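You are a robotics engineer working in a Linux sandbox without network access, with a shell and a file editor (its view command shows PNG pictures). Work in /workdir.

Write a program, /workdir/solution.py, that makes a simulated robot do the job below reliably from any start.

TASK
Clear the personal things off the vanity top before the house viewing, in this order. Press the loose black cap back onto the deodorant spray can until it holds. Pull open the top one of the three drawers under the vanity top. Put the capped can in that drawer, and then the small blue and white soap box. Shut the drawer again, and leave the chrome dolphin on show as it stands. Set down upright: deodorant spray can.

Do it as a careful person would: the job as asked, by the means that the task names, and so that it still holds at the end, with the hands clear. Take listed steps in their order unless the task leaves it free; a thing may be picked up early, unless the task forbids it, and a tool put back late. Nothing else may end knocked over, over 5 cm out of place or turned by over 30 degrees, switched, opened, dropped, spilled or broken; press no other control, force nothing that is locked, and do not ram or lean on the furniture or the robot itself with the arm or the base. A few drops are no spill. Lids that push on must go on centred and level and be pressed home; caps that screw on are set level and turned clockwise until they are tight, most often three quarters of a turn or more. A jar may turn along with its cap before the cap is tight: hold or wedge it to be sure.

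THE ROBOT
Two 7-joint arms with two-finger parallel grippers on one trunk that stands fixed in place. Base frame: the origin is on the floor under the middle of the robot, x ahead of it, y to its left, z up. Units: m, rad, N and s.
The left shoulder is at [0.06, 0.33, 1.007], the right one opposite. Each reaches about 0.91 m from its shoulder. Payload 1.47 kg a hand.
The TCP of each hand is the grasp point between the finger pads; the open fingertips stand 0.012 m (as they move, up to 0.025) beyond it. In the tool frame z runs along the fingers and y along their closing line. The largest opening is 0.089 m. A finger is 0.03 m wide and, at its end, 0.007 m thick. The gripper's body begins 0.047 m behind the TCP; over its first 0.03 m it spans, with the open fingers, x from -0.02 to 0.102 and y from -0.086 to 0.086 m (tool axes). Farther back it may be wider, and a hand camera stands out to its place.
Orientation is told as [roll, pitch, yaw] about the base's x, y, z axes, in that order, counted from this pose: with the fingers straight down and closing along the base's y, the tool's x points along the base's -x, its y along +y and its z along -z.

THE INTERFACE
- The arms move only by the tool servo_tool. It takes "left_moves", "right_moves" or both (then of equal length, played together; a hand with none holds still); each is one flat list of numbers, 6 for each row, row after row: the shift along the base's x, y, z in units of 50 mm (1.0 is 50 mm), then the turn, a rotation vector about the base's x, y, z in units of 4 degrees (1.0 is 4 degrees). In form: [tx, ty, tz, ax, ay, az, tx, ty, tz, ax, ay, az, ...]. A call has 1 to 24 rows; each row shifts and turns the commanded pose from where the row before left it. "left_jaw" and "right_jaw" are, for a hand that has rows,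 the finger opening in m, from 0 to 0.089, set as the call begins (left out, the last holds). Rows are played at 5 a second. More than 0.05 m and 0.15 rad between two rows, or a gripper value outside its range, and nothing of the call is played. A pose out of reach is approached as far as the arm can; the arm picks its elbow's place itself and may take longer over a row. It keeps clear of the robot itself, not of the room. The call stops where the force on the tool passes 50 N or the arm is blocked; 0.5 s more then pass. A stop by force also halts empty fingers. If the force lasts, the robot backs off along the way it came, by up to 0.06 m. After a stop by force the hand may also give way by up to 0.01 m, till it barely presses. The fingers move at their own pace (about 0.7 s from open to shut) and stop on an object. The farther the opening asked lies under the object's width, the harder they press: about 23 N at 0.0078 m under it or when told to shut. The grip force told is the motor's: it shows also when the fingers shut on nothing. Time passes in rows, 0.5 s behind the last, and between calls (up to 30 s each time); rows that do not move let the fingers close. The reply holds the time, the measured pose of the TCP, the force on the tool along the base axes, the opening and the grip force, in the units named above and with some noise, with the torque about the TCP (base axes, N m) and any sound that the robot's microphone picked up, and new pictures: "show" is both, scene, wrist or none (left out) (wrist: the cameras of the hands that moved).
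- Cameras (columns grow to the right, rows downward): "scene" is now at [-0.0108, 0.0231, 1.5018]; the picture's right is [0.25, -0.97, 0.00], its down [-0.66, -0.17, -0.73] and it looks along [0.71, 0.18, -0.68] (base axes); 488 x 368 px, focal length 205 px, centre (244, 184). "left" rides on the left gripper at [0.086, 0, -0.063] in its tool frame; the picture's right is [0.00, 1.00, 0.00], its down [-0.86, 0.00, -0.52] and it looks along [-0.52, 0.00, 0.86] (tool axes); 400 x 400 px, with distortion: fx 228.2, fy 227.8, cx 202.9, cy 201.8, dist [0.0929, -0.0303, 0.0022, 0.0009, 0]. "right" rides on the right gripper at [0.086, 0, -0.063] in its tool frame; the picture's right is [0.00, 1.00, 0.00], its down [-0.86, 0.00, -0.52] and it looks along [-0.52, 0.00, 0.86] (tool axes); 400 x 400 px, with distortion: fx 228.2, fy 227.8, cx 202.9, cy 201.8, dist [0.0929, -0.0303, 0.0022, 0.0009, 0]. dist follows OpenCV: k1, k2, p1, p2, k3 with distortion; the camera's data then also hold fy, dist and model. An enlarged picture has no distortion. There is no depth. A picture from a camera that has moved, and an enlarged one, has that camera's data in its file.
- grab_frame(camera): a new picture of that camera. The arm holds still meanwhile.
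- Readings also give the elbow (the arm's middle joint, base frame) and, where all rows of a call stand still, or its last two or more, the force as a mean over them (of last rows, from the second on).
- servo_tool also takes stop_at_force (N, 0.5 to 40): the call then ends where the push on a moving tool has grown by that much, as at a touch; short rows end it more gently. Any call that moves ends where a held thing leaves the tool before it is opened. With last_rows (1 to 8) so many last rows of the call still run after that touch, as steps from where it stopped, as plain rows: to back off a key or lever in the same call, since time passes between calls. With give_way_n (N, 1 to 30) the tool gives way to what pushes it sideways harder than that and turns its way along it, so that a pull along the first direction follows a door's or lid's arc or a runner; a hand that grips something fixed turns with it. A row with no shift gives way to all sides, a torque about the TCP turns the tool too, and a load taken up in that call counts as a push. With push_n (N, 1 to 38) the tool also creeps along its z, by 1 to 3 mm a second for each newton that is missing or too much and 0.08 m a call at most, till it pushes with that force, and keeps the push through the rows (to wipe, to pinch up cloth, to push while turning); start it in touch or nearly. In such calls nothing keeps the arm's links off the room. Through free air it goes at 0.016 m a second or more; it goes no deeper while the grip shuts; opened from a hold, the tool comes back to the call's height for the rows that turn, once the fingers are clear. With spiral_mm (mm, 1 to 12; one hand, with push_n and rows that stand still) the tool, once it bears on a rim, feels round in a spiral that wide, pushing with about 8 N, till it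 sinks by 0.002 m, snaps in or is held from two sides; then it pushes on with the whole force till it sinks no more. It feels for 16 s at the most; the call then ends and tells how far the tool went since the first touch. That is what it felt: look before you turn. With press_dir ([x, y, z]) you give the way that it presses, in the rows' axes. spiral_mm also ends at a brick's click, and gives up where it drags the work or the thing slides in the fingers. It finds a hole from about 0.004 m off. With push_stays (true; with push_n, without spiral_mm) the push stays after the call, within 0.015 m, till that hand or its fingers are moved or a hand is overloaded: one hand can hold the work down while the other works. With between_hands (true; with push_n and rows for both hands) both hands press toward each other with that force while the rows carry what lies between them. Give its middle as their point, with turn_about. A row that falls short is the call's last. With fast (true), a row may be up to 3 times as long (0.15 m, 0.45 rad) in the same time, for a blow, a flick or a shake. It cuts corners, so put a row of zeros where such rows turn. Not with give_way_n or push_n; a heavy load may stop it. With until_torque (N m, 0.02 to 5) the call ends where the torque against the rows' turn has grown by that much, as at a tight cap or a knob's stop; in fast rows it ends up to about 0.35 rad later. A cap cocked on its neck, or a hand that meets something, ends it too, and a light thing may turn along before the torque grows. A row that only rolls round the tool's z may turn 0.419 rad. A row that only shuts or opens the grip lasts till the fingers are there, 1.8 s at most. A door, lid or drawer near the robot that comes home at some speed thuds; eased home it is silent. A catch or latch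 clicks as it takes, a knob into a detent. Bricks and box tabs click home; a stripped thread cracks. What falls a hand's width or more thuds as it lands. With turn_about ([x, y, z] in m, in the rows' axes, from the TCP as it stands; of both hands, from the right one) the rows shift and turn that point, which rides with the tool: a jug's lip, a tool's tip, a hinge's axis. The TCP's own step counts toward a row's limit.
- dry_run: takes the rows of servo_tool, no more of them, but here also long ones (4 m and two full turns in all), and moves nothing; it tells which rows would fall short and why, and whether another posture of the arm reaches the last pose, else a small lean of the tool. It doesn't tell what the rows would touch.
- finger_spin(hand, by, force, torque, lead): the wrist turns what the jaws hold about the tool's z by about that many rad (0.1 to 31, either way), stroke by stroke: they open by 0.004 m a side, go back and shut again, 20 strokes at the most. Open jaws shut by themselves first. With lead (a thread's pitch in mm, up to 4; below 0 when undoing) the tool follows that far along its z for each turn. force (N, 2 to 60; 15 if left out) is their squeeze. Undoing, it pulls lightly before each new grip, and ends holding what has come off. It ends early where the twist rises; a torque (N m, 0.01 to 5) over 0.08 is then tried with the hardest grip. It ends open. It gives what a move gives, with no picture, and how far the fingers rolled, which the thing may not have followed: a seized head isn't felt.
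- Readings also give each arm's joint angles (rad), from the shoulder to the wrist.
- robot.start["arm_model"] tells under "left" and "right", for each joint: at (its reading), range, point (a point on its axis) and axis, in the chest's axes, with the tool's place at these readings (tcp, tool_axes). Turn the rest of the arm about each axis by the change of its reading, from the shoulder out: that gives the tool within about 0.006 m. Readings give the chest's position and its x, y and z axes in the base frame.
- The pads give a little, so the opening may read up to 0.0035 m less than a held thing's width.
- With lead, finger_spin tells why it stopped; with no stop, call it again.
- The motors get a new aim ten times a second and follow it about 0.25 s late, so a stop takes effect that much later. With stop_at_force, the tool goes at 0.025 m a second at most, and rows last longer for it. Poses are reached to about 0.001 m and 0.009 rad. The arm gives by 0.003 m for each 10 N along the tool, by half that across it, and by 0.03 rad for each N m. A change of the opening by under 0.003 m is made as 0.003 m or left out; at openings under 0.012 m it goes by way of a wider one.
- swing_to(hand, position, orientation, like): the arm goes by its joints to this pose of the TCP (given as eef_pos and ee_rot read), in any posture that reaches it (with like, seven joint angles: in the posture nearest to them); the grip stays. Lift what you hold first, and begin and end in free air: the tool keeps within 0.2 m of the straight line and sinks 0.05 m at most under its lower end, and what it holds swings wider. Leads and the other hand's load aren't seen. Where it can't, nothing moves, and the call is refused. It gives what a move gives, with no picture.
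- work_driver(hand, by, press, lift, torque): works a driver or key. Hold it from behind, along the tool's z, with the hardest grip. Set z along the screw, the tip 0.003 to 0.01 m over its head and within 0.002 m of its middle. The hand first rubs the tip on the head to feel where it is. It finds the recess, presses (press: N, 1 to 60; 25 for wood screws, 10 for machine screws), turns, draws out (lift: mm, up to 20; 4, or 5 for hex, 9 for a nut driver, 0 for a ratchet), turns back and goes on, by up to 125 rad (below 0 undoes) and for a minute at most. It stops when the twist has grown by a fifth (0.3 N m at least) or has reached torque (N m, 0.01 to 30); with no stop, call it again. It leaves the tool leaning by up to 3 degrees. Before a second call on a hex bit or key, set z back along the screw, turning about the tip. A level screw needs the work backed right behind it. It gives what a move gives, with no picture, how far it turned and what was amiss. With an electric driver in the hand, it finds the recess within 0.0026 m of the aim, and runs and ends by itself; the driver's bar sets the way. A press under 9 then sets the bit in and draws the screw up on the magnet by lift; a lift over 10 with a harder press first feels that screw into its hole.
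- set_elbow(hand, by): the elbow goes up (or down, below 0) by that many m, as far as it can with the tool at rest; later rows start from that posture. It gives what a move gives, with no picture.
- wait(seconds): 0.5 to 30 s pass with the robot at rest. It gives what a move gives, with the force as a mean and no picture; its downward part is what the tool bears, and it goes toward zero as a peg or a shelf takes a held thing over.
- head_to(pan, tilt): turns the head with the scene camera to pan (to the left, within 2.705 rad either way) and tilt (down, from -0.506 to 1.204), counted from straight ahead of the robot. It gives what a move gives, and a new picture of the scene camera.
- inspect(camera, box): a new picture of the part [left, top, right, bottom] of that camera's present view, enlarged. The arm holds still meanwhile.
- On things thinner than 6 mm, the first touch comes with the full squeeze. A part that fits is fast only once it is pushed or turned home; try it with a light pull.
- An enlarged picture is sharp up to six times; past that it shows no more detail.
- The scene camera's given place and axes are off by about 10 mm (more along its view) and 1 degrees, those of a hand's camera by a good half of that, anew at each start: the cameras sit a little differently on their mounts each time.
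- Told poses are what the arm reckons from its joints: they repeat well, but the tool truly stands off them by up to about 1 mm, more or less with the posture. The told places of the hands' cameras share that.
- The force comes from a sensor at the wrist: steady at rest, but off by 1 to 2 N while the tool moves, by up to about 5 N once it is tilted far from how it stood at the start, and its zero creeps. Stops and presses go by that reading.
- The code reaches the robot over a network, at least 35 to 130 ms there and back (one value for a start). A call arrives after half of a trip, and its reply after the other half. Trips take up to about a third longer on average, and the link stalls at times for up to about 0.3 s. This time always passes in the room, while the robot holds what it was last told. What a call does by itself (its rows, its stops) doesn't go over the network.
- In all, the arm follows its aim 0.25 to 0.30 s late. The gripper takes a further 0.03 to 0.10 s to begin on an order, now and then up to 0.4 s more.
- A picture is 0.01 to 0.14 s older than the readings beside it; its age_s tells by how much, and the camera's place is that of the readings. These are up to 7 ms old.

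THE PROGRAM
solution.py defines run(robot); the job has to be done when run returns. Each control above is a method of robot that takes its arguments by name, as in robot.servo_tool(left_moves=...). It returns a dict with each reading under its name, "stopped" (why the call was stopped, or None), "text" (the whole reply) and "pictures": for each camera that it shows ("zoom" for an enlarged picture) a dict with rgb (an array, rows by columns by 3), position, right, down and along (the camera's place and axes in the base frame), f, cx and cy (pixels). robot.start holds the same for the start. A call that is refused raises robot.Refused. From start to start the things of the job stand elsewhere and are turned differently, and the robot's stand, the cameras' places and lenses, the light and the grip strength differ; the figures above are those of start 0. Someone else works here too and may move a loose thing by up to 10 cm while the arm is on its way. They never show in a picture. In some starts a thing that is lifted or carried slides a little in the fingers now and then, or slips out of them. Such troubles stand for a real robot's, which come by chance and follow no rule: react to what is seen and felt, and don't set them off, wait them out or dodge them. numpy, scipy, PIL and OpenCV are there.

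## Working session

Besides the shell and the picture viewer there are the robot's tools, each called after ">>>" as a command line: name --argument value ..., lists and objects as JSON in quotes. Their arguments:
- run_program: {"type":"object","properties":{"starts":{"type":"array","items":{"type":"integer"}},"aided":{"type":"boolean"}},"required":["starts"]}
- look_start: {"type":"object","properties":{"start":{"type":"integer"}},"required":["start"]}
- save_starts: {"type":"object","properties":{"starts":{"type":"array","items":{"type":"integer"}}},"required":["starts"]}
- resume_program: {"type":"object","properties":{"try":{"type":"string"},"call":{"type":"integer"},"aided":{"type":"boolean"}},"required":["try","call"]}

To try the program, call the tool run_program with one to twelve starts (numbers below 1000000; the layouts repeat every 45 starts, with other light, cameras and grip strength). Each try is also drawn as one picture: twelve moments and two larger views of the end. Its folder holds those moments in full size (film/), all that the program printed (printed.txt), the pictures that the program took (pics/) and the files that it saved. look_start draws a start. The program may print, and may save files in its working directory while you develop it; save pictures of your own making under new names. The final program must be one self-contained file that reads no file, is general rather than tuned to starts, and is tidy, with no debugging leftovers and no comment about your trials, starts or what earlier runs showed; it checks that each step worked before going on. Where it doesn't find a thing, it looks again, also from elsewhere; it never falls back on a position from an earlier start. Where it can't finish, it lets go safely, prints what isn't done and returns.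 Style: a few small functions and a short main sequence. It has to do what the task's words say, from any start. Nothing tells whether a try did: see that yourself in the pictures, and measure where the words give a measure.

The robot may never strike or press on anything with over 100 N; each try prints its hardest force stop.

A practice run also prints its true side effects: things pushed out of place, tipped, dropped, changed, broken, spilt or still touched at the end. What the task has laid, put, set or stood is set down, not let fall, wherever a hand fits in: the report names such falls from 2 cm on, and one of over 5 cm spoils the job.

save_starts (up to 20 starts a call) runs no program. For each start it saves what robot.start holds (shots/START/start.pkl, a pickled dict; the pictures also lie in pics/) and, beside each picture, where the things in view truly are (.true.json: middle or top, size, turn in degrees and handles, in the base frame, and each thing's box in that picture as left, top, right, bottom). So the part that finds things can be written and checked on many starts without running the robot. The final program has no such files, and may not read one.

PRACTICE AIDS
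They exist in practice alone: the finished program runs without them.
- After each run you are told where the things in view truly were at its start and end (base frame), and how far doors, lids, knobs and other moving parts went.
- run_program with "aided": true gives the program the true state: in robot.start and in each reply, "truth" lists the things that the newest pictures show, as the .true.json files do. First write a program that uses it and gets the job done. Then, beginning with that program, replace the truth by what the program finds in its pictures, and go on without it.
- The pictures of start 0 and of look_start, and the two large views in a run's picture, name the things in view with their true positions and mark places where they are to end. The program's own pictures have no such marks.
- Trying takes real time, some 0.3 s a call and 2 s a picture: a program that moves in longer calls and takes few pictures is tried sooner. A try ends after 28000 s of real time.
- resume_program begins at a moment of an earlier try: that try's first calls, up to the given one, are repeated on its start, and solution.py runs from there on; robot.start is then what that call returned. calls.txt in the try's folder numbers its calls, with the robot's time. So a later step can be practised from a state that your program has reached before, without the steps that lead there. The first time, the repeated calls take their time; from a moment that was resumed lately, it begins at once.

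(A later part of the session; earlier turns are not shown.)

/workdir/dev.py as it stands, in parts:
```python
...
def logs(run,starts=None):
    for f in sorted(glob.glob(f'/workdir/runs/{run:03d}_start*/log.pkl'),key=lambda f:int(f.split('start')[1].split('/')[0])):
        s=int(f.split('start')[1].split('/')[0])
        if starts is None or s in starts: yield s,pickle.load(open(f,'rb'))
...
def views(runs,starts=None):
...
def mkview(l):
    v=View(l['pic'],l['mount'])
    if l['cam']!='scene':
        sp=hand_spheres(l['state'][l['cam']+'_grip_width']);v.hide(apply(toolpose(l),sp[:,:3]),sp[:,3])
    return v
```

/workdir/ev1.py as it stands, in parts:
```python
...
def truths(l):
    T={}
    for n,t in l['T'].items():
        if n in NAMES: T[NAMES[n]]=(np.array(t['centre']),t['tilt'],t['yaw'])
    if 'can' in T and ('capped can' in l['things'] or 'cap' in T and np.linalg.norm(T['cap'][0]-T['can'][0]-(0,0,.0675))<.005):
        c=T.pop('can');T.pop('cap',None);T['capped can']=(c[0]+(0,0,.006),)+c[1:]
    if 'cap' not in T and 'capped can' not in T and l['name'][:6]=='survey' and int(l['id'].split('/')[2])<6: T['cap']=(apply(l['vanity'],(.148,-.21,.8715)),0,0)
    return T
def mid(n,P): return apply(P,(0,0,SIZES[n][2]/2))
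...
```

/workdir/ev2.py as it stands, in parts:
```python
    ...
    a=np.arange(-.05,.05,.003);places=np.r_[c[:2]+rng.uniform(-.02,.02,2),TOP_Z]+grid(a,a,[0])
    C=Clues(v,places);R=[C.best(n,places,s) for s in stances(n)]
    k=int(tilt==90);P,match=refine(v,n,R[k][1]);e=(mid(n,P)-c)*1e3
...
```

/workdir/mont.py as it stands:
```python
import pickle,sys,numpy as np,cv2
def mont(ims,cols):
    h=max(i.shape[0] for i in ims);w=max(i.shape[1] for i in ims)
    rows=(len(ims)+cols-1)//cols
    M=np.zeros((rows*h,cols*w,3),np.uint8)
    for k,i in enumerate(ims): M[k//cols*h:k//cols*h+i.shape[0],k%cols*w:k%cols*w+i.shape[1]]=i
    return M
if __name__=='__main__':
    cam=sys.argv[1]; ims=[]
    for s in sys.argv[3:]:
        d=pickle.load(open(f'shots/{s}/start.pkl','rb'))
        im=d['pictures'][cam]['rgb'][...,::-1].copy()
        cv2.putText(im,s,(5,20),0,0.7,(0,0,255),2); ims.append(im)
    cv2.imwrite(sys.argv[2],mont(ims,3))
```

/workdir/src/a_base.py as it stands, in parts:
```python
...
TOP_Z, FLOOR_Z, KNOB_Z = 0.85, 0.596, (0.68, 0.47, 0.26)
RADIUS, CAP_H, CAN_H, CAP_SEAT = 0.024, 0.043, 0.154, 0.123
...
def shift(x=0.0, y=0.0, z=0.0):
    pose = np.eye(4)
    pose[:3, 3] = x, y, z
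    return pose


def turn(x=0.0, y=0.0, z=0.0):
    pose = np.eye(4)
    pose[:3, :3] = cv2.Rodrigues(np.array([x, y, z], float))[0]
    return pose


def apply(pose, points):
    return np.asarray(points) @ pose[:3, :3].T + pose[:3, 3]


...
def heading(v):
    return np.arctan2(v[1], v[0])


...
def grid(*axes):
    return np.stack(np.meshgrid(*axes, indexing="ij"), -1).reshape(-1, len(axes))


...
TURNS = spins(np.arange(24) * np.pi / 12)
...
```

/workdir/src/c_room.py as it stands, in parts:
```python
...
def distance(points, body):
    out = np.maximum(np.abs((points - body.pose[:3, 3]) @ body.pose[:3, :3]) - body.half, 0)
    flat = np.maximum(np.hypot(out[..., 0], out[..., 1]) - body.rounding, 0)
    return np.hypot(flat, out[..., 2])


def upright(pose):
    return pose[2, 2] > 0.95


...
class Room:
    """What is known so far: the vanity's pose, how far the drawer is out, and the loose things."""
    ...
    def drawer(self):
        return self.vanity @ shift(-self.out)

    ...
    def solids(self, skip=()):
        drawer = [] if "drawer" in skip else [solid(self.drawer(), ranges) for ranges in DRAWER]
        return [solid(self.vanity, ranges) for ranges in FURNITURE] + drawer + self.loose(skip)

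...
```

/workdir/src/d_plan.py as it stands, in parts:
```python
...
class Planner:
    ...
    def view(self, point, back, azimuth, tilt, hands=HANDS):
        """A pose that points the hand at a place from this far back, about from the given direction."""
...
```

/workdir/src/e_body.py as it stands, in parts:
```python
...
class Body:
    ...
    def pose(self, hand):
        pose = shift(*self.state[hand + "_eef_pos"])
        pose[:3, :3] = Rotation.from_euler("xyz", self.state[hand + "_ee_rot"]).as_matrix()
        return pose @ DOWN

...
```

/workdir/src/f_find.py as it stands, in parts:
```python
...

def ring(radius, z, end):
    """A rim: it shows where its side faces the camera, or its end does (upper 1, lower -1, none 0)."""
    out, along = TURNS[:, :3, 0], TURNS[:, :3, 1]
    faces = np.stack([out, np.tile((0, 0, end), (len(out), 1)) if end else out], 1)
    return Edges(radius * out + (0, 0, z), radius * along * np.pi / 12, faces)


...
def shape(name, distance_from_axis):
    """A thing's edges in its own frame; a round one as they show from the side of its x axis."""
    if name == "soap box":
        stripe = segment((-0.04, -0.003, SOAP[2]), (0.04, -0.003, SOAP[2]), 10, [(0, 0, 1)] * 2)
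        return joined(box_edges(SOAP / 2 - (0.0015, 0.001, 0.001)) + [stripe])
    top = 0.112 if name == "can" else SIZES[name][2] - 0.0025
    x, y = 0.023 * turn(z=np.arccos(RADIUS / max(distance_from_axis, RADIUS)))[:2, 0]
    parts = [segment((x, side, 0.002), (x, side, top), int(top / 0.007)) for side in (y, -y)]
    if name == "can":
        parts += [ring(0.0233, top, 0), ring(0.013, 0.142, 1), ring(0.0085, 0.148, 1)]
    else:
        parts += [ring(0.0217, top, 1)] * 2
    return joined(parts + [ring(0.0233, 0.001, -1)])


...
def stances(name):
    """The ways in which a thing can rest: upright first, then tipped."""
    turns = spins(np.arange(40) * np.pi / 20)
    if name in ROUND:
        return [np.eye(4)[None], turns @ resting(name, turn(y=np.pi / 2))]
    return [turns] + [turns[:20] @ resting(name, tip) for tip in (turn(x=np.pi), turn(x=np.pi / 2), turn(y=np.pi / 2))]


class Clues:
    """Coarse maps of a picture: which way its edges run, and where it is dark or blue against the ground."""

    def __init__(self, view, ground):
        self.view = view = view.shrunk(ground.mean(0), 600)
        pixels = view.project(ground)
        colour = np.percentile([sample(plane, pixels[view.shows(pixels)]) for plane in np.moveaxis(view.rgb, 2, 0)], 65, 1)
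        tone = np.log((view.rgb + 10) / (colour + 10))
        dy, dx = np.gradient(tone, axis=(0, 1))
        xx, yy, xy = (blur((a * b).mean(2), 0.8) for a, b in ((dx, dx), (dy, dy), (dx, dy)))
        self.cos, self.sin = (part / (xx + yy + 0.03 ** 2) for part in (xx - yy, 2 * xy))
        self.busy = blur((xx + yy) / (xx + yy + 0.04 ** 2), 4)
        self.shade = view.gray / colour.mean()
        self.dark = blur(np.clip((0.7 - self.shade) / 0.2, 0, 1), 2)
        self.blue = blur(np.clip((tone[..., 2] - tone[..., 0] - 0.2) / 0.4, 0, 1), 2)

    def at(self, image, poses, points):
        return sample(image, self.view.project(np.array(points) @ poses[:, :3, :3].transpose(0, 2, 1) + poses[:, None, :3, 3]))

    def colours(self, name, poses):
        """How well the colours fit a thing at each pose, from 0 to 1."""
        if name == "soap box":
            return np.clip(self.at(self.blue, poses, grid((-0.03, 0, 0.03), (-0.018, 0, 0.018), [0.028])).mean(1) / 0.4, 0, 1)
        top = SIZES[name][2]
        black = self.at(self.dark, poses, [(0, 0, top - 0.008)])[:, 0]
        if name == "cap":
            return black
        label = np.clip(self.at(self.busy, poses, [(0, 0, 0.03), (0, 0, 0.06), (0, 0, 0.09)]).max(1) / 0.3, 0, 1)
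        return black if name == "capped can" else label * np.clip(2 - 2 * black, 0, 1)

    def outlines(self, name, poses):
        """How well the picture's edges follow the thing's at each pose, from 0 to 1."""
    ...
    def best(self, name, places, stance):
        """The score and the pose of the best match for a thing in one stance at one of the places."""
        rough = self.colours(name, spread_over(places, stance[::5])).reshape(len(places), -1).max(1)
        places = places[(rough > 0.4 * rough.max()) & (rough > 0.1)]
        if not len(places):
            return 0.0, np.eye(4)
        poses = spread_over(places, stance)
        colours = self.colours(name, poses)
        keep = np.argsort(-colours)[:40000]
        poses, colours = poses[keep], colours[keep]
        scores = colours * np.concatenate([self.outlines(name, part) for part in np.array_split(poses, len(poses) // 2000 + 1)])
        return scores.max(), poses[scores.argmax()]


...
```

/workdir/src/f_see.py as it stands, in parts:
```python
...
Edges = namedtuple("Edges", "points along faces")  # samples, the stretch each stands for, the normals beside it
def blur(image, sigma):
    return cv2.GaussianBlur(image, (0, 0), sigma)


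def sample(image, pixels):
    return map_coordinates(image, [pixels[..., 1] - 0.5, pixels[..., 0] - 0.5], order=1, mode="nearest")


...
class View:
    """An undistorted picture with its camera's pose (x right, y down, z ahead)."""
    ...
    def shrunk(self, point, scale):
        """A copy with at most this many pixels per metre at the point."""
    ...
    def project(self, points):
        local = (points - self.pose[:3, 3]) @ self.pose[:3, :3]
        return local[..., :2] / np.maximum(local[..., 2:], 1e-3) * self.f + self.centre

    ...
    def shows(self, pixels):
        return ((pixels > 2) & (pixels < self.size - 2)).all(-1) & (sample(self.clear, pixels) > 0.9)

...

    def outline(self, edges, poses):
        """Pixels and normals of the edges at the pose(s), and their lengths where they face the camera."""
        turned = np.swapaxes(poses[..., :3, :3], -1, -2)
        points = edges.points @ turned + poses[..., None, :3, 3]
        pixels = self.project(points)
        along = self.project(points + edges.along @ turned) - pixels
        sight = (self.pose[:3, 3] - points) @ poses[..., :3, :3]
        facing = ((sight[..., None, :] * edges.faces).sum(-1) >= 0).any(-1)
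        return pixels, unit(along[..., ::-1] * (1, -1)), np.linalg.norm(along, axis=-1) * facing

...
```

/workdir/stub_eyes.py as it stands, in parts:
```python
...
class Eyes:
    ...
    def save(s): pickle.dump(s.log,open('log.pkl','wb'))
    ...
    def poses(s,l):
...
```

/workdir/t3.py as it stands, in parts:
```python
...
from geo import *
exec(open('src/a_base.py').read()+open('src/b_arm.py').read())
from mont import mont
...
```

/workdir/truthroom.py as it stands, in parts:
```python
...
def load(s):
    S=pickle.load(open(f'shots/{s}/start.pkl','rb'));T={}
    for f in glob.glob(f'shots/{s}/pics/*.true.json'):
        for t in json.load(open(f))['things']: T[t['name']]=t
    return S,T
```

```bash
cd /workdir && export OMP_NUM_THREADS=1 OPENBLAS_NUM_THREADS=1 && python - <<'E'
s=open('src/f_find.py').read()
s=s.replace('''    def __init__(self, view, ground):
        self.view = view = view.shrunk(ground.mean(0), 600)
        pixels = view.project(ground)
        colour = np.percentile([sample(plane, pixels[view.shows(pixels)]) for plane in np.moveaxis(view.rgb, 2, 0)], 65, 1)
''','''    def __init__(self, view, point):
        self.view = view = view.shrunk(point, 600)
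        colour = np.percentile(view.rgb[view.clear >= view.clear.max()], 60, 0)
''')
s=s.replace('''        if name == "soap box":
            return np.clip(self.at(self.blue, poses, grid((-0.03, 0, 0.03), (-0.018, 0, 0.018), [0.028])).mean(1) / 0.4, 0, 1)
''','''        if name == "soap box" and upright(poses[0]):
            band, white = (self.at(self.blue, poses, grid((-0.03, -0.01, 0.032), [y], [SOAP[2]])).mean(1) for y in (-0.016, 0.023))
            return np.clip((band - white) / 0.6, 0, 1)
        if name == "soap box":
            blue = self.at(self.blue, poses, grid((-0.03, 0, 0.03), (-0.02, 0, 0.02), (0.005, 0.03)))
            return 0.7 * np.clip(blue.mean(1) / 0.08, 0, 1)
''')
s=s.replace("stance[::5]","stance[::3]")
open('src/f_find.py','w').write(s)
E
sed -i 's/Clues(v,places)/Clues(v,places.mean(0))/' ev1.py ev2.py
python ev2.py | awk '{print}' | grep -v "^17/[025]/.* cap 0" | cut -c1-90
cat > t12.py <<'E'
from dev import *
ims=[];G=grid(np.arange(-.08,.081,.004),np.arange(-.048,.049,.004),np.arange(0,.145,.004));acc=[];Y=set()
for l in views([16,17,15]):
    if l['cam']=='scene' or 'chrome dolphin' not in l['T']: continue
    t=l['T']['chrome dolphin'];v=mkview(l);c=np.array(t['centre'])
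    P=shift(*c[:2],TOP_Z)@turn(z=np.radians(t['yaw']));Y.add((l['id'].split('/')[1],round((t['yaw']-np.degrees(heading(l['vanity'][:3,0]))+180)%360-180)))
    px=v.project(apply(P,G))
    if v.shows(px).mean()<.7: continue
    C=Clues(v,c);px=C.view.project(apply(P,G))
    tone=np.log((C.view.rgb+10));dy,dx=np.gradient(tone,axis=(0,1));m=(dx*dx+dy*dy).mean(2);b=blur(m/(m+.04**2),1.5)
    acc.append(np.where(C.view.shows(px),sample(b,px),np.nan))
    if l['name']=='dolphin': ims.append(cv2.resize(l['pic']['rgb'][...,::-1],(300,300)))
print(len(acc),sorted(Y))
A=np.nanpercentile(acc,15,0).reshape(41,25,37);np.save('dol.npy',A)
for im in (A.max(1).T[::-1],A.max(0).T[::-1],A.max(2).T[::-1]):
    ims.append(cv2.cvtColor(cv2.resize((np.nan_to_num(im)*400).clip(0,255).astype(np.uint8),None,fx=7,fy=7,interpolation=0),cv2.COLOR_GRAY2BGR))
cv2.imwrite('v/a.png',mont(ims,5))
E
python t12.py
```

```text
17/0/10 can 0 918 0.76 0.38 e -0.3 -0.2 m 0.96  2.1s
17/0/18 capped can 0 913 0.89 0.25 e -0.5 -0.3 m 0.95  1.7s
17/0/19 capped can 0 1185 0.95 0.21 e -0.6 -0.2 m 0.99  1.7s
17/0/20 capped can 0 1586 0.90 0.27 e 0.7 0.6 m 0.97  1.8s
17/2/10 can 0 944 0.67 0.30 e 0.5 -0.2 m 0.92  2.0s
17/2/18 capped can 0 889 0.94 0.29 e -0.0 1.1 m 1.00  1.4s
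17/2/19 capped can 0 1142 0.91 0.20 e 0.1 0.4 m 0.96  1.7s
17/2/20 capped can 0 1521 0.84 0.23 e 0.8 1.1 m 0.95  1.9s
17/2/27 soap box 0 1068 0.84 0.59 0.37 0.32 e 0.6 -1.6 m 0.98 yaw -0 3.0s
17/2/32 soap box 0 1154 0.81 0.56 0.35 0.41 e 0.1 -0.3 m 1.00 yaw 1 3.0s
17/2/33 soap box 0 1630 0.80 0.57 0.32 0.46 e 0.7 0.1 m 0.86 yaw 1 3.1s
17/2/34 soap box 0 2527 0.68 0.45 0.37 0.15 e -0.4 0.1 m 0.64 yaw 1 3.0s
17/2/40 soap box 15 481 0.00 0.00 0.00 0.00 e -509.0 -44.8 m 0.16 yaw -118 0.1s
17/5/10 can 0 1597 0.68 0.29 e 2.8 -0.6 m 0.78  2.1s
17/5/18 capped can 0 963 0.97 0.24 e -0.5 0.4 m 1.00  1.4s
17/5/19 capped can 0 1284 0.88 0.21 e -0.5 0.0 m 0.94  1.7s
17/5/20 capped can 0 1761 0.73 0.25 e -0.1 -1.8 m 0.62  1.9s
17/5/27 soap box 0 1157 0.79 0.57 0.38 0.42 e -0.4 -0.3 m 1.00 yaw 0 3.1s
17/5/28 soap box 0 1637 0.81 0.57 0.27 0.45 e -0.1 0.1 m 0.86 yaw 1 2.8s
17/5/29 soap box 0 2530 0.65 0.45 0.36 0.17 e 0.3 -0.0 m 0.70 yaw 1 3.1s
17/5/35 soap box 0 544 0.00 0.00 0.00 0.00 e -426.4 -19.3 m 0.05 yaw -95 0.1s
17/7/6 cap 0 1106 0.81 0.63 e -0.3 -0.2 m 0.77 shade 0.35 0.8s
17/7/7 cap 0 1524 0.92 0.69 e -0.4 0.1 m 0.96 shade 0.33 0.8s
17/7/8 cap 0 2294 0.87 0.73 e 0.7 -0.2 m 0.97 shade 0.36 1.1s
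17/7/10 can 0 933 0.79 0.33 e -0.1 -0.3 m 0.89  1.9s
17/7/18 capped can 0 929 0.88 0.22 e 0.1 -0.2 m 0.96  1.6s
17/7/19 capped can 0 1215 0.89 0.20 e 0.1 -0.5 m 0.94  1.6s
17/7/20 capped can 0 1646 0.95 0.32 e 1.4 -1.5 m 0.98  1.8s
17/7/27 soap box 0 1107 0.82 0.58 0.46 0.38 e 0.3 -0.2 m 0.98 yaw -1 2.7s
17/7/28 soap box 0 1516 0.80 0.56 0.32 0.38 e 0.3 -0.4 m 0.97 yaw -0 3.0s
17/7/29 soap box 0 2234 0.80 0.57 0.35 0.24 e 0.6 -0.6 m 0.87 yaw 0 3.0s
17/8/6 cap 0 1097 0.78 0.70 e 1.1 -1.0 m 0.77 shade 0.30 1.0s
17/8/7 cap 0 1520 0.87 0.65 e 0.6 -0.4 m 0.70 shade 0.33 0.9s
17/8/8 cap 0 2244 0.91 0.69 e 0.7 -0.6 m 0.99 shade 0.30 1.2s
17/8/10 can 0 885 0.65 0.27 e 0.5 -0.5 m 0.97  2.0s
17/8/18 capped can 0 941 0.81 0.27 e -0.6 -0.7 m 0.82  1.8s
17/8/19 capped can 0 1226 0.91 0.26 e -0.6 -0.5 m 0.89  1.7s
17/8/20 capped can 0 1674 0.75 0.24 e 0.6 -0.1 m 0.92  1.9s
17/8/27 soap box 0 1093 0.80 0.55 0.38 0.41 e -0.6 -0.7 m 1.00 yaw 0 3.2s
17/8/28 soap box 0 1499 0.79 0.54 0.32 0.38 e -0.2 -0.8 m 0.90 yaw 0 2.9s
17/8/29 soap box 0 2184 0.78 0.54 0.41 0.23 e 0.2 -0.2 m 0.70 yaw 0 3.5s
17/8/35 soap box 11 524 0.00 0.00 0.00 0.00 e -514.0 -13.0 m 0.00 yaw -120 0.1s
17/10/6 cap 0 1097 0.89 0.66 e -0.7 -0.6 m 0.88 shade 0.32 0.7s
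17/10/7 cap 0 1514 0.93 0.67 e -0.9 -0.7 m 0.99 shade 0.30 0.8s
17/10/8 cap 0 2258 0.90 0.73 e 0.0 -1.4 m 1.00 shade 0.25 1.2s
17/10/12 cap 90 1094 0.64 0.88 e 0.4 1.7 m 0.71  0.7s
17/10/13 cap 90 1534 0.64 0.89 e -0.1 0.9 m 0.84  0.7s
17/10/14 cap 90 2274 0.64 0.84 e 0.6 -1.2 m 0.82  1.0s
17/10/16 can 0 983 0.75 0.29 e -0.3 -1.0 m 0.82  2.1s
17/10/28 can 0 978 0.77 0.28 e -0.0 -1.0 m 0.83  2.1s
17/10/36 can 0 981 0.76 0.29 e -0.0 -1.0 m 0.84  2.1s
15/1/6 cap 0 1067 0.82 0.66 e 0.0 0.1 m 0.69 shade 0.35 0.9s
15/1/7 cap 0 1461 0.90 0.66 e -0.3 -0.1 m 0.93 shade 0.34 0.9s
15/1/11 can 0 979 0.87 0.28 e -0.1 -0.6 m 1.00  2.1s
15/1/12 can 0 1294 0.69 0.32 e -0.5 -0.4 m 0.91  2.0s
15/1/13 can 0 1794 0.23 0.33 e -1.5 0.5 m 0.75  2.0s
15/1/18 cap 0 1070 0.81 0.70 e -0.6 -0.7 m 0.78 shade 0.33 0.9s
15/1/19 cap 0 1473 0.88 0.65 e -1.0 0.0 m 0.63 shade 0.32 0.8s
15/1/20 cap 0 2133 0.89 0.69 e -0.4 -0.8 m 0.98 shade 0.31 1.1s
15/1/22 can 0 869 0.70 0.26 e 0.2 -0.4 m 0.92  2.0s
15/1/26 cap 0 7352 0.00 0.00 e -31.6 -55.2 m 0.00 shade 0.20 1.4s
15/3/6 cap 0 1079 0.90 0.63 e -1.7 0.6 m 0.99 shade 0.33 0.7s
15/3/7 cap 0 1502 0.92 0.66 e -0.8 0.9 m 1.00 shade 0.31 0.7s
15/3/8 cap 0 2197 0.90 0.68 e 0.9 2.5 m 0.91 shade 0.25 1.0s
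15/3/12 cap 180 1102 0.91 0.69 e -0.9 1.5 m 0.73 shade 0.12 0.7s
15/3/16 cap 180 1087 0.91 0.66 e -0.8 2.2 m 0.71 shade 0.13 0.7s
15/3/17 cap 180 1486 0.93 0.70 e -1.5 0.5 m 0.45 shade 0.16 0.8s
15/3/18 cap 180 2206 0.97 0.73 e -1.2 1.0 m 0.34 shade 0.12 1.1s
15/3/20 can 0 971 0.75 0.24 e -1.4 0.3 m 0.90  1.9s
15/4/6 cap 0 1079 0.89 0.65 e -0.9 1.0 m 0.89 shade 0.34 0.6s
15/4/7 cap 0 1496 0.92 0.65 e -0.3 0.3 m 0.98 shade 0.32 0.7s
15/4/8 cap 0 2197 0.89 0.72 e 0.6 -0.5 m 1.00 shade 0.28 1.1s
15/4/10 can 0 969 0.76 0.29 e -0.8 -0.1 m 0.83  1.9s
27 [('0', -180), ('1', -180), ('1', 177), ('10', -180), ('11', -180), ('12', -180), ('2', -180), ('3', -180), ('4', -180), ('5', -180), ('6', -180), ('7', -180), ('8', -180), ('9', -180)]
```

View /workdir/v/a.png

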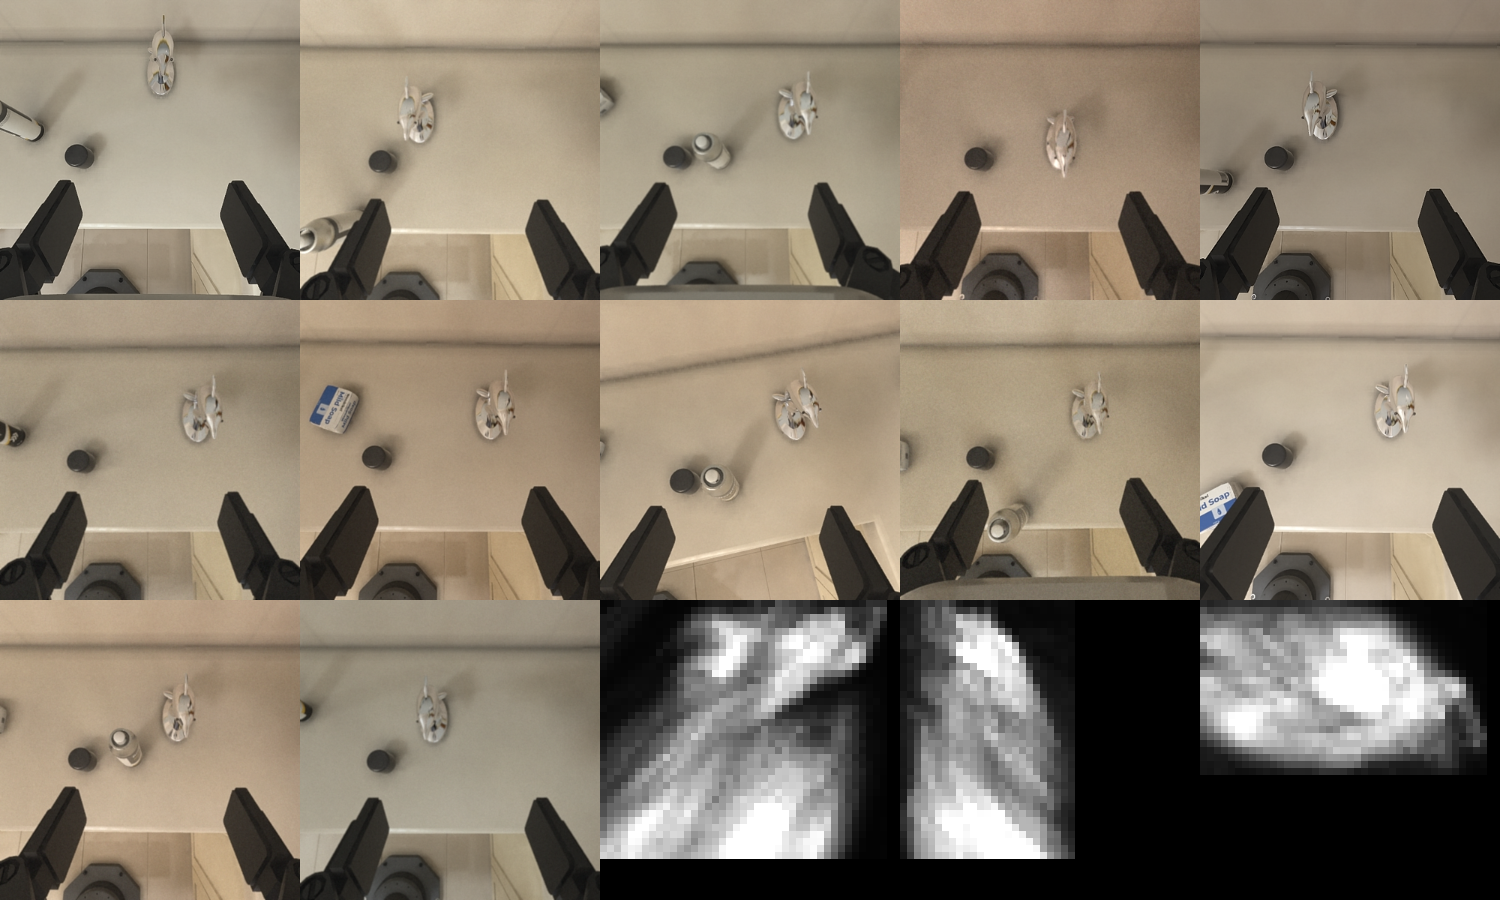

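```bash
cd /workdir && export OMP_NUM_THREADS=1 OPENBLAS_NUM_THREADS=1 && cat > t13.py <<'E'
from dev import *
ims=[];DP={}
for l in views([16]):
    if 'chrome dolphin' in l['T']:
        t=l['T']['chrome dolphin'];DP[l['id'].split('/')[1]]=shift(*t['centre'][:2],TOP_Z)@turn(z=np.radians(t['yaw']))
pickle.dump(DP,open('dolposes.pkl','wb'))
top=[]
for l in views([16]):
    s=l['id'].split('/')[1];P=DP[s];v=View(l['pic'],l['mount'])
    if l['id'].endswith('/4') and s in('2','6','7','9','10'):
        g=np.stack(np.meshgrid(np.linspace(-.1,.1,300),[0],np.linspace(.17,-.03,300),indexing='ij'),-1)[:,0].transpose(1,0,2);o=ims
    elif l['name']=='dolphin' and s in('2','6','7','9','10'):
        g=np.stack(np.meshgrid(np.linspace(-.1,.1,300),np.linspace(.1,-.1,300),[0.004]),-1)[:,:,0];o=top
    else: continue
    q=(v.project(apply(P,g))-.5).astype(np.float32)
    im=cv2.remap(l['pic']['rgb'][...,::-1].copy(),q[...,0],q[...,1],cv2.INTER_CUBIC)
    for a in range(0,300,30):
        for b in range(0,300,30): cv2.circle(im,(a,b+(15 if o is ims else 0)),1,(0,0,255) if a==150 or b in((240,) if o is ims else (150,)) else (255,0,0),-1)
    o.append(im)
cv2.imwrite('v/a.png',mont(ims+top,5))
E
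python t13.py
```

```text
(no output)
```

View /workdir/v/a.png

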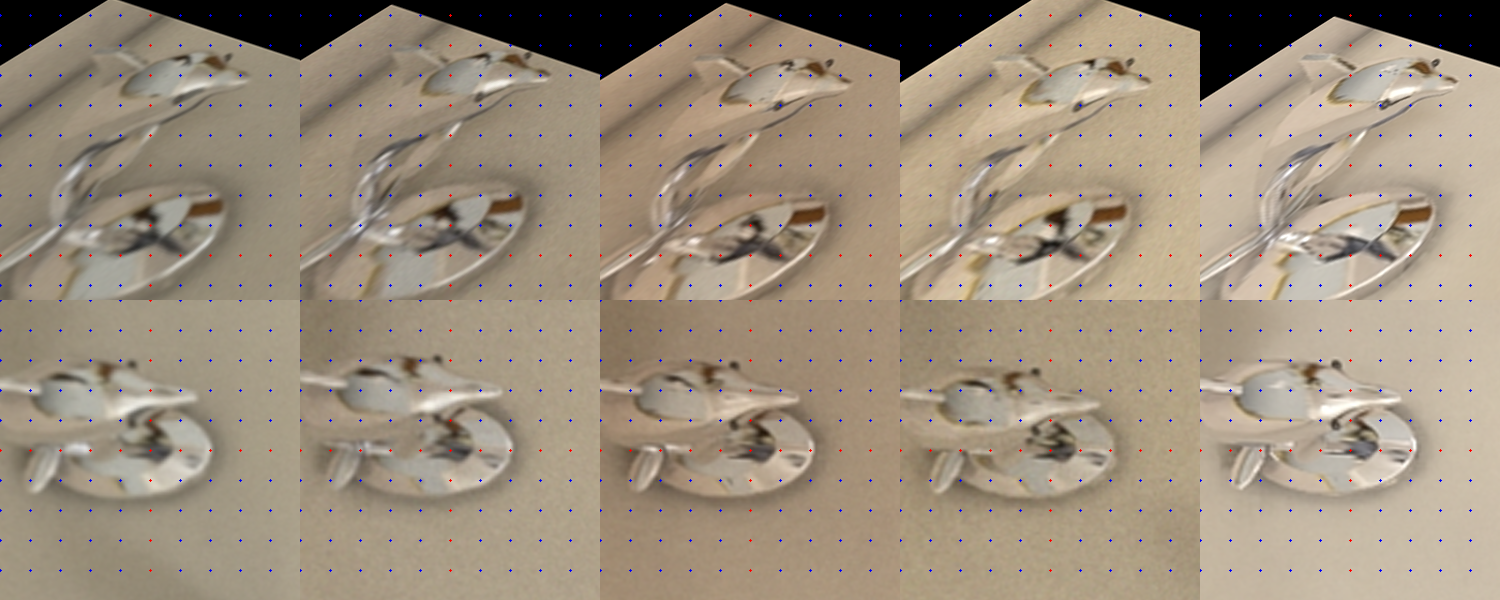

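```bash
cd /workdir && export OMP_NUM_THREADS=1 OPENBLAS_NUM_THREADS=1 && grep -h "press\|slide\|touch\|trouble" runs/017_start*/printed.txt | head -60; tail -30 runs/017_start5/calls.txt | cut -c1-200; grep -n -i "stop" runs/017_start5/calls.txt | cut -c1-220 | head
```

```text
  press 0.0003 -0.0009 True [-3.1, -1.9, 16.4] 22.8
  trouble: a move fell short 56.3
  slide 0.03 0.2719 0.0296 None
  touch capped can -0.0
  touch top soap box -0.0006
  touch top soap box -0.0008
  touch top soap box -0.0008
  touch top soap box -0.0006
  touch top soap box -0.0006
  trouble: a thing slipped out of the fingers 54.8
  trouble: the cap did not come down on the can 101.5
  trouble: cap was moved [ 0.232 -0.001  0.154] tcp 0.156 136.0
  trouble: the cap did not come down on the can 181.9
  trouble: the cap did not come down on the can 230.2
  press 0.0002 -0.0013 True [-3.3, -1.8, 17.1] 27.5
  trouble: a move fell short 62.1
  slide 0.0299 0.2351 0.0299 None
  slide 0.018 0.2757 0.018 None
  touch capped can 0.0006
  touch top soap box -0.0012
  touch soap box 0.0235
  trouble: the soap box did not come down where it should 298.1
  trouble: soap box was moved [-0.208 -0.124 -0.242] tcp 0.159 339.9
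  slide 0.018 0.1215 0.018 None
  slide 0.0299 0.0001 0.0299 stopped in row 3 (right hand): the force on the tool changed by as much as was asked; the commanded pose now lies on the row's line, as far along as the tool got
  press 0.001 -0.0009 True [-2.4, -1.2, 16.4] 21.3
  trouble: a move fell short 60.5
  slide 0.03 0.1731 0.03 None
  slide 0.018 0.2752 0.018 None
  touch capped can -0.0003
  touch soap box 0.0149
  trouble: the soap box did not come down where it should 251.4
  trouble: soap box was moved [-0.207 -0.118 -0.254] tcp 0.158 288.7
  slide 0.018 0.12 0.018 None
  slide 0.03 0.0029 0.03 stopped in row 3 (right hand): the force on the tool changed by as much as was asked; the commanded pose now lies on the row's line, as far along as the tool got
  press 0.0008 -0.0005 True [-4.0, 3.1, 16.5] 28.0
  trouble: a move fell short 70.1
  slide 0.0299 0.2354 0.0299 None
  slide 0.018 0.2742 0.018 None
  touch capped can -0.0
  touch soap box 0.0146
  trouble: the soap box did not come down where it should 257.6
  trouble: soap box was moved [-0.331  0.093 -0.242] tcp 0.152 303.0
  slide 0.018 0.1182 0.018 None
  slide 0.0299 0.0003 0.0299 stopped in row 2 (right hand): the force on the tool changed by as much as was asked; the commanded pose now lies on the row's line, as far along as the tool got
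  press 0.0007 -0.0006 True [-1.6, 1.7, 16.5] 28.3
  trouble: a move fell short 84.4
  slide 0.0297 0.2697 0.03 None
  touch capped can 0.0001
  touch soap box 0.0166
  trouble: the soap box did not come down where it should 237.9
  trouble: soap box was moved [-0.24  -0.28  -0.244] tcp 0.156 273.2
  slide 0.03 0.0011 0.03 stopped in row 3 (left hand): the force on the tool changed by as much as was asked; the commanded pose now lies on the row's line, as far along as the tool got
154 286.5 s swing_to
155 288.7 s servo_tool
156 288.8 s inspect
157 290.2 s servo_tool
158 291.5 s servo_tool
159 294.4 s swing_to
160 296.4 s swing_to
161 298.6 s swing_to
162 301.4 s swing_to
163 304.2 s swing_to
164 305.2 s servo_tool
165 305.3 s inspect
166 308.6 s swing_to
167 311.1 s servo_tool
168 313.7 s servo_tool
169 315.8 s servo_tool
170 319.8 s servo_tool
171 321.4 s servo_tool
172 322.9 s servo_tool
173 325.3 s servo_tool
174 327.6 s swing_to
175 329.0 s swing_to
176 332.1 s servo_tool
177 335.1 s servo_tool
178 337.2 s servo_tool
179 340.6 s servo_tool
180 341.8 s servo_tool
181 343.4 s servo_tool
182 344.8 s servo_tool
183 347.8 s servo_tool
```

```bash
cd /workdir && export OMP_NUM_THREADS=1 OPENBLAS_NUM_THREADS=1 && python - <<'E'
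s=open('src/f_find.py').read()
s=s.replace('''    top = 0.112 if name''','''    if name == "dolphin":
        base = ring(1, 0.003, 1)
        return Edges(base.points * (0.048, 0.031, 1) - (0.006, 0, 0), base.along * (0.048, 0.031, 1), base.faces)
    top = 0.112 if name''')
s=s.replace('''    if name in ROUND:
        return [np.eye(4)[None]''','''    if name == "dolphin":
        return [TURNS]
    if name in ROUND:
        return [np.eye(4)[None]''')
s=s.replace('''        top = SIZES[name][2]
        black''','''        if name == "dolphin":
            return np.clip(self.at(self.busy, poses, DOLPHIN_BODY).mean(1) / 0.6, 0, 1) ** 2
        top = SIZES[name][2]
        black''')
s=s.replace('''def ring(radius''','''DOLPHIN_BODY = [(0.015, 0, 0.01), (-0.02, 0, 0.012), (-0.055, 0, 0.03), (-0.04, 0, 0.06),
                (0.0, 0, 0.115), (0.03, 0, 0.115), (0.055, 0, 0.117)]


def ring(radius''')
s=s.replace('''    def at(self, image, poses, points):
        return sample(image, self.view.project(np.array(points) @ poses[:, :3, :3].transpose(0, 2, 1) + poses[:, None, :3, 3]))
''','''    def at(self, image, poses, points):
        """The map's values at points of a thing at each pose; middling where they are out of sight."""
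        pixels = self.view.project(apply(poses, points))
        return np.where(self.view.shows(pixels), sample(image, pixels), 0.3)
''')
open('src/f_find.py','w').write(s)
s=open('src/a_base.py').read()
s=s.replace('''    return np.asarray(points) @ pose[:3, :3].T + pose[:3, 3]''','''    """The point(s) in the frame of the pose(s)."""
    origin = pose[:3, 3] if pose.ndim == 2 else pose[:, None, :3, 3]
    return np.asarray(points) @ np.swapaxes(pose[..., :3, :3], -1, -2) + origin''')
open('src/a_base.py','w').write(s)
s=open('src/f_see.py').read()
s=s.replace('''    def outline(self''','''    def hide_thing(self, name, pose):
        x, y, z = SIZES[name]
        rim = TURNS[:, :3, 0] * RADIUS if name in ROUND else grid((-x / 2, x / 2), (-y / 2, y / 2), [0])
        pixels = self.project(apply(pose, np.vstack([rim - (0, 0, 0.002), rim + (0, 0, z)]) * (1.12, 1.12, 1)))
        cv2.fillConvexPoly(self.clear, cv2.convexHull(pixels.clip(-9999, 9999).astype(np.int32)), 0)

    def outline(self''')
open('src/f_see.py','w').write(s)
E
cat > ev3.py <<'E'
from ev1 import *
DP=pickle.load(open('dolposes.pkl','rb'))
for l in views([16,17],[int(a) for a in sys.argv[1:]] or None):
    run,s,i=l['id'].split('/')
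    if l['name'] not in('surveyz','dolphin') or int(i)>12: continue
    v=mkview(l);T=truths(l);t=time.time()
    if not v.shows(v.project(apply(DP[s],[(0,0,0)])))[0]: continue
    places=apply(l['vanity'],grid(np.arange(.02,.42,.004),np.arange(-.56,.27,.004),[TOP_Z]))
    for n in T: v.hide_thing(n,shift(*T[n][0][:2],TOP_Z)@turn(z=np.radians(T[n][2])))
    C=Clues(v,places.mean(0))
    sc,P=C.best('dolphin',places,stances('dolphin')[0]);d=np.linalg.inv(DP[s])@P
    C.view.hide_thing('dolphin',DP[s]);s2=C.best('dolphin',places,stances('dolphin')[0])[0]
    print(l['id'],f'{sc:.2f} other {s2:.2f}',(d[:2,3]*1e3).round(),np.degrees(heading(d[:3,0])).round(),f'{time.time()-t:.1f}s',flush=True)
E
python ev3.py
```

```text
16/0/4 0.43 other 0.07 [-3. -0.] 0.0 1.8s
16/0/6 0.41 other 0.18 [ 5. -0.] 15.0 1.4s
16/1/4 0.43 other 0.03 [-17.  -0.] -180.0 1.5s
16/1/6 0.33 other 0.18 [ 3. -4.] 30.0 1.4s
16/2/4 0.50 other 0.04 [-4.  4.] 15.0 1.8s
16/2/6 0.48 other 0.14 [-8. -0.] 15.0 1.4s
16/4/4 0.51 other 0.06 [-1. -0.] 0.0 1.7s
16/4/6 0.28 other 0.16 [-5. -0.] -15.0 0.8s
16/5/4 0.63 other 0.07 [-1.  1.] 0.0 1.8s
16/5/6 0.62 other 0.16 [3. 1.] -15.0 1.0s
16/6/4 0.53 other 0.04 [-9.  6.] 15.0 1.7s
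16/6/6 0.39 other 0.15 [3. 2.] -15.0 0.8s
16/7/4 0.54 other 0.03 [0. 1.] 15.0 1.8s
16/7/6 0.53 other 0.16 [ 0. -3.] 15.0 1.3s
16/8/4 0.54 other 0.04 [4. 0.] 15.0 1.7s
16/8/6 0.46 other 0.18 [-0.  0.] 15.0 0.7s
16/9/4 0.50 other 0.04 [3. 1.] 15.0 1.9s
16/9/6 0.40 other 0.13 [-1. -3.] 15.0 1.0s
16/10/4 0.51 other 0.06 [-1.  3.] 0.0 1.7s
16/10/6 0.36 other 0.14 [3. 3.] 15.0 1.4s
16/11/4 0.41 other 0.04 [7. 2.] 0.0 1.8s
16/11/6 0.35 other 0.16 [3. 2.] 0.0 1.0s
16/12/4 0.44 other 0.04 [-4.  9.] -15.0 1.5s
16/12/6 0.45 other 0.19 [0. 5.] -15.0 1.0s
17/0/4 0.43 other 0.07 [ 1. -0.] 0.0 1.7s
17/0/12 0.43 other 0.09 [ 1. -0.] 0.0 1.6s
17/2/4 0.48 other 0.04 [-4.  4.] 15.0 1.8s
17/2/12 0.48 other 0.04 [-8.  4.] 15.0 1.7s
17/5/4 0.59 other 0.08 [ 3. -3.] 0.0 1.5s
17/5/12 0.59 other 0.07 [-1.  1.] 0.0 1.6s
17/7/4 0.53 other 0.04 [0. 1.] 15.0 1.6s
17/7/12 0.56 other 0.04 [0. 1.] 15.0 1.7s
17/8/4 0.52 other 0.05 [4. 4.] 15.0 1.6s
17/8/12 0.55 other 0.04 [4. 0.] 15.0 1.8s
17/10/4 0.51 other 0.06 [-1.  3.] 0.0 1.8s
17/10/10 0.51 other 0.06 [11. -5.] 0.0 1.7s
```

```bash
cd /workdir && export OMP_NUM_THREADS=1 OPENBLAS_NUM_THREADS=1 && cat >> src/f_find.py <<'E'


def find_clutter(view, drawer, solids):
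    """Cells of the drawer's floor that are in plain sight, and those of them that something lies on."""
    cells = apply(drawer, FLOOR_CELLS.reshape(-1, 3))
    pixels = view.project(cells)
    rays = cells + np.linspace(0.03, 0.5, 40)[:, None, None] * (view.pose[:3, 3] - cells)
    seen = view.shows(pixels) & np.all([distance(rays, body).min(0) > 0.006 for body in solids], 0)
    floor = sample(np.log(blur(view.gray, 1) + 10), pixels).reshape(FLOOR_CELLS.shape[:2])
    marks = np.abs(floor - cv2.medianBlur(floor.astype(np.float32), 5)) + np.hypot(*np.gradient(floor))
    return seen.reshape(floor.shape), marks
E
cat >> src/f_find.py <<'E'


FLOOR_CELLS = grid(np.arange(0.072, 0.37, 0.004), np.arange(-0.16, 0.161, 0.004), [FLOOR_Z + 0.007]).reshape(-1, 81, 3)
E
cat > ev4.py <<'E'
from ev1 import *
ims=[];seen=set()
for l in views([17,15]):
    if l['name']!='drawer': continue
    run,s,i=l['id'].split('/');T=truths(l)
    ins=tuple(n for n in T if T[n][0][2]<.8)
    if (run,s,ins) in seen: continue
    seen.add((run,s,ins))
    v=mkview(l);t=time.time();room=Room();room.vanity=l['vanity'];room.out=l['out']
    places=apply(room.drawer(),grid(np.arange(.07,room.out+.03,.004),np.arange(-.16,.161,.004),[FLOOR_Z]))
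    C=Clues(v,places.mean(0));out=l['id']
    for n in('capped can','soap box'):
        R=[C.best(n,places,s) for s in stances(n)];k=int(np.argmax([r[0] for r in R]))
        out+=f' | {n[:4]} '+' '.join(f'{r[0]:.2f}' for r in R)+(f' e{np.linalg.norm((mid(n,R[k][1])-T[n][0])[:2])*1e3:.0f}' if n in ins else ' --')
        if R[k][0]>.4: room.things[n]=R[k][1]
    t1=time.time();S,M=find_clutter(v,room.drawer(),room.solids())
    print(out,f'{t1-t:.1f} {time.time()-t1:.1f}s',flush=True)
    im=cv2.cvtColor(np.clip(M*1500,0,255).astype(np.uint8),cv2.COLOR_GRAY2BGR);im[~S,0]=150;im[(M>.06)&S]=(0,0,255)
    ims+=[cv2.resize(l['pic']['rgb'][...,::-1],(243,243)),cv2.resize(im[::-1,::-1],None,fx=3,fy=3,interpolation=0)]
cv2.imwrite('v/a.png',mont(ims[:30],6))
print([k for k in l['state']])
E
python ev4.py
```

```text
17/0/14 | capp 0.34 0.43 -- | soap 0.00 0.00 0.00 0.00 -- 2.4 0.2s
17/0/22 | capp 0.78 0.45 e6 | soap 0.00 0.00 0.00 0.00 -- 2.4 0.2s
17/2/14 | capp 0.36 0.48 -- | soap 0.00 0.00 0.00 0.06 -- 2.8 0.2s
17/2/22 | capp 0.82 0.49 e4 | soap 0.00 0.00 0.00 0.06 -- 3.0 0.2s
17/2/36 | capp 0.84 0.49 e4 | soap 0.65 0.44 0.36 0.28 e8 5.5 0.2s
17/5/14 | capp 0.43 0.44 -- | soap 0.00 0.00 0.00 0.00 -- 2.5 0.2s
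17/5/22 | capp 0.83 0.43 e5 | soap 0.00 0.00 0.00 0.00 -- 2.4 0.2s
17/5/31 | capp 0.83 0.41 e2 | soap 0.80 0.55 0.53 0.33 e3 5.1 0.2s
17/7/14 | capp 0.43 0.41 -- | soap 0.00 0.00 0.00 0.00 -- 2.4 0.2s
17/7/22 | capp 0.86 0.42 e2 | soap 0.00 0.00 0.00 0.00 -- 2.5 0.2s
17/7/31 | capp 0.85 0.42 e2 | soap 0.71 0.48 0.35 0.26 e3 5.3 0.2s
17/8/14 | capp 0.36 0.38 -- | soap 0.00 0.00 0.00 0.00 -- 2.5 0.2s
17/8/22 | capp 0.76 0.38 e1 | soap 0.00 0.00 0.00 0.00 -- 2.5 0.2s
17/8/31 | capp 0.77 0.36 e1 | soap 0.76 0.53 0.47 0.37 e2 5.5 0.2s
['stopped', 't', 'left_eef_pos', 'left_ee_rot', 'left_force', 'left_torque', 'left_grip_width', 'left_finger_force', 'left_joint angles', 'left_elbow', 'right_eef_pos', 'right_ee_rot', 'right_force', 'right_torque', 'right_grip_width', 'right_finger_force', 'right_joint angles', 'right_elbow', 'chest position', 'chest axes', 'head pan, tilt', 'arm_model', '4.07 times; it has an f, cx and cy of its own', "right joints allow a turn about the tool's z of", '1.05 times; it has an f, cx and cy of its own', '1.73 times; it has an f, cx and cy of its own', "left joints allow a turn about the tool's z of", 'left_mean force', 'right_mean force', 'left hand out of reach, approached as far as the arm can', 'stopped in row 13 (left hand)']
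```

View /workdir/v/a.png

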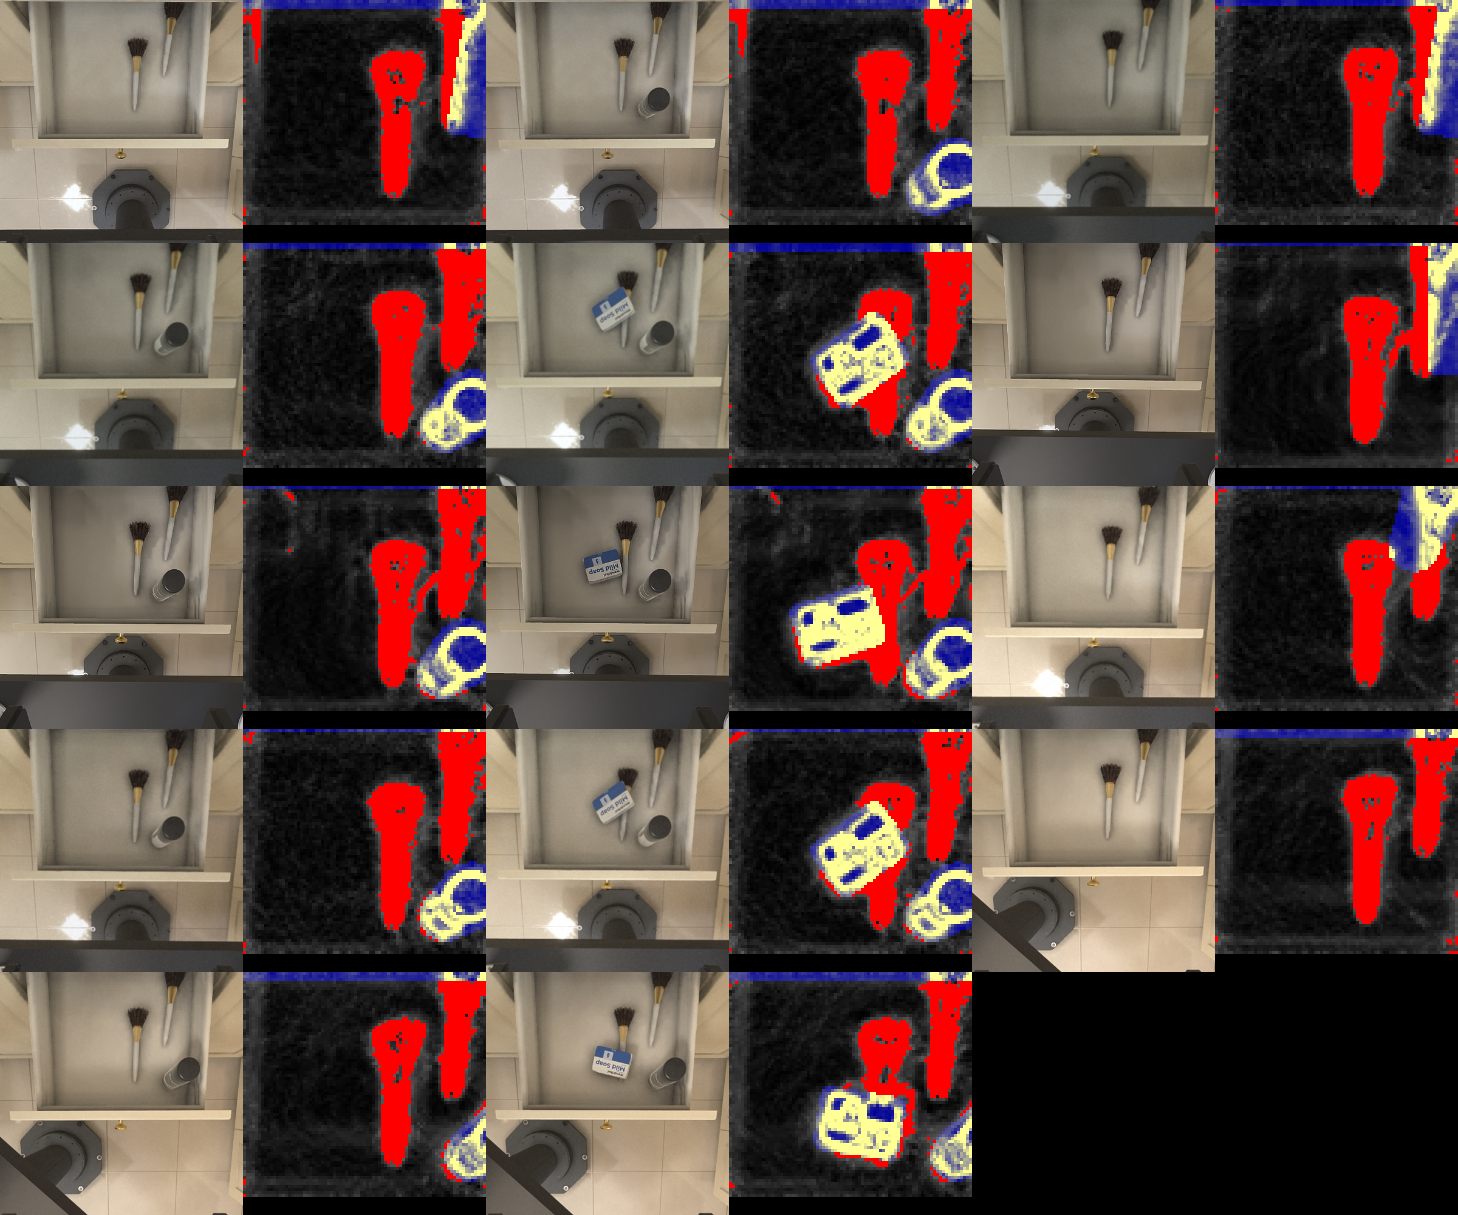

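```bash
cd /workdir && export OMP_NUM_THREADS=1 OPENBLAS_NUM_THREADS=1 && python - <<'E'
from ev1 import *
l=[l for l in views([15],[1]) if l['id']=='15/1/13'][0];v=mkview(l);c=truths(l)['can'][0]
C=Clues(v,c);P=shift(*c[:2],TOP_Z)[None]
print(C.outlines('can',P),C.colours('can',P),C.at(C.dark,P,[(0,0,.146)]),C.at(C.busy,P,[(0,0,.03),(0,0,.06),(0,0,.09)]))
for s,L in logs(17,[2,5]): print([k for k in L[-1]['state'] if 'hear' in k or 'sound' in k],[L[-1]['state'][k] for k in L[-1]['state'] if 'hear' in k or 'sound' in k])
for s,L in logs(17,[0]): print({k:v for k,v in L[-1]['state'].items() if 'stop' in k or 'reach' in k})
E
```

```text
[0.73003653] [0.00523067] [[0.99738467]] [[0.7401891  0.7443778  0.79368484]]
['heard'] ['snap']
['heard'] ['snap']
{'stopped': None, 'stopped in row 15 (right hand)': "the force on the tool changed by as much as was asked; the commanded pose now lies on the row's line, as far along as the tool got", 'stopped in row 9 (right hand)': "the force on the tool changed by as much as was asked; the commanded pose now lies on the row's line, as far along as the tool got", 'stopped in row 10 (left hand)': "the force on the tool changed by as much as was asked; the commanded pose now lies on the row's line, as far along as the tool got"}
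```

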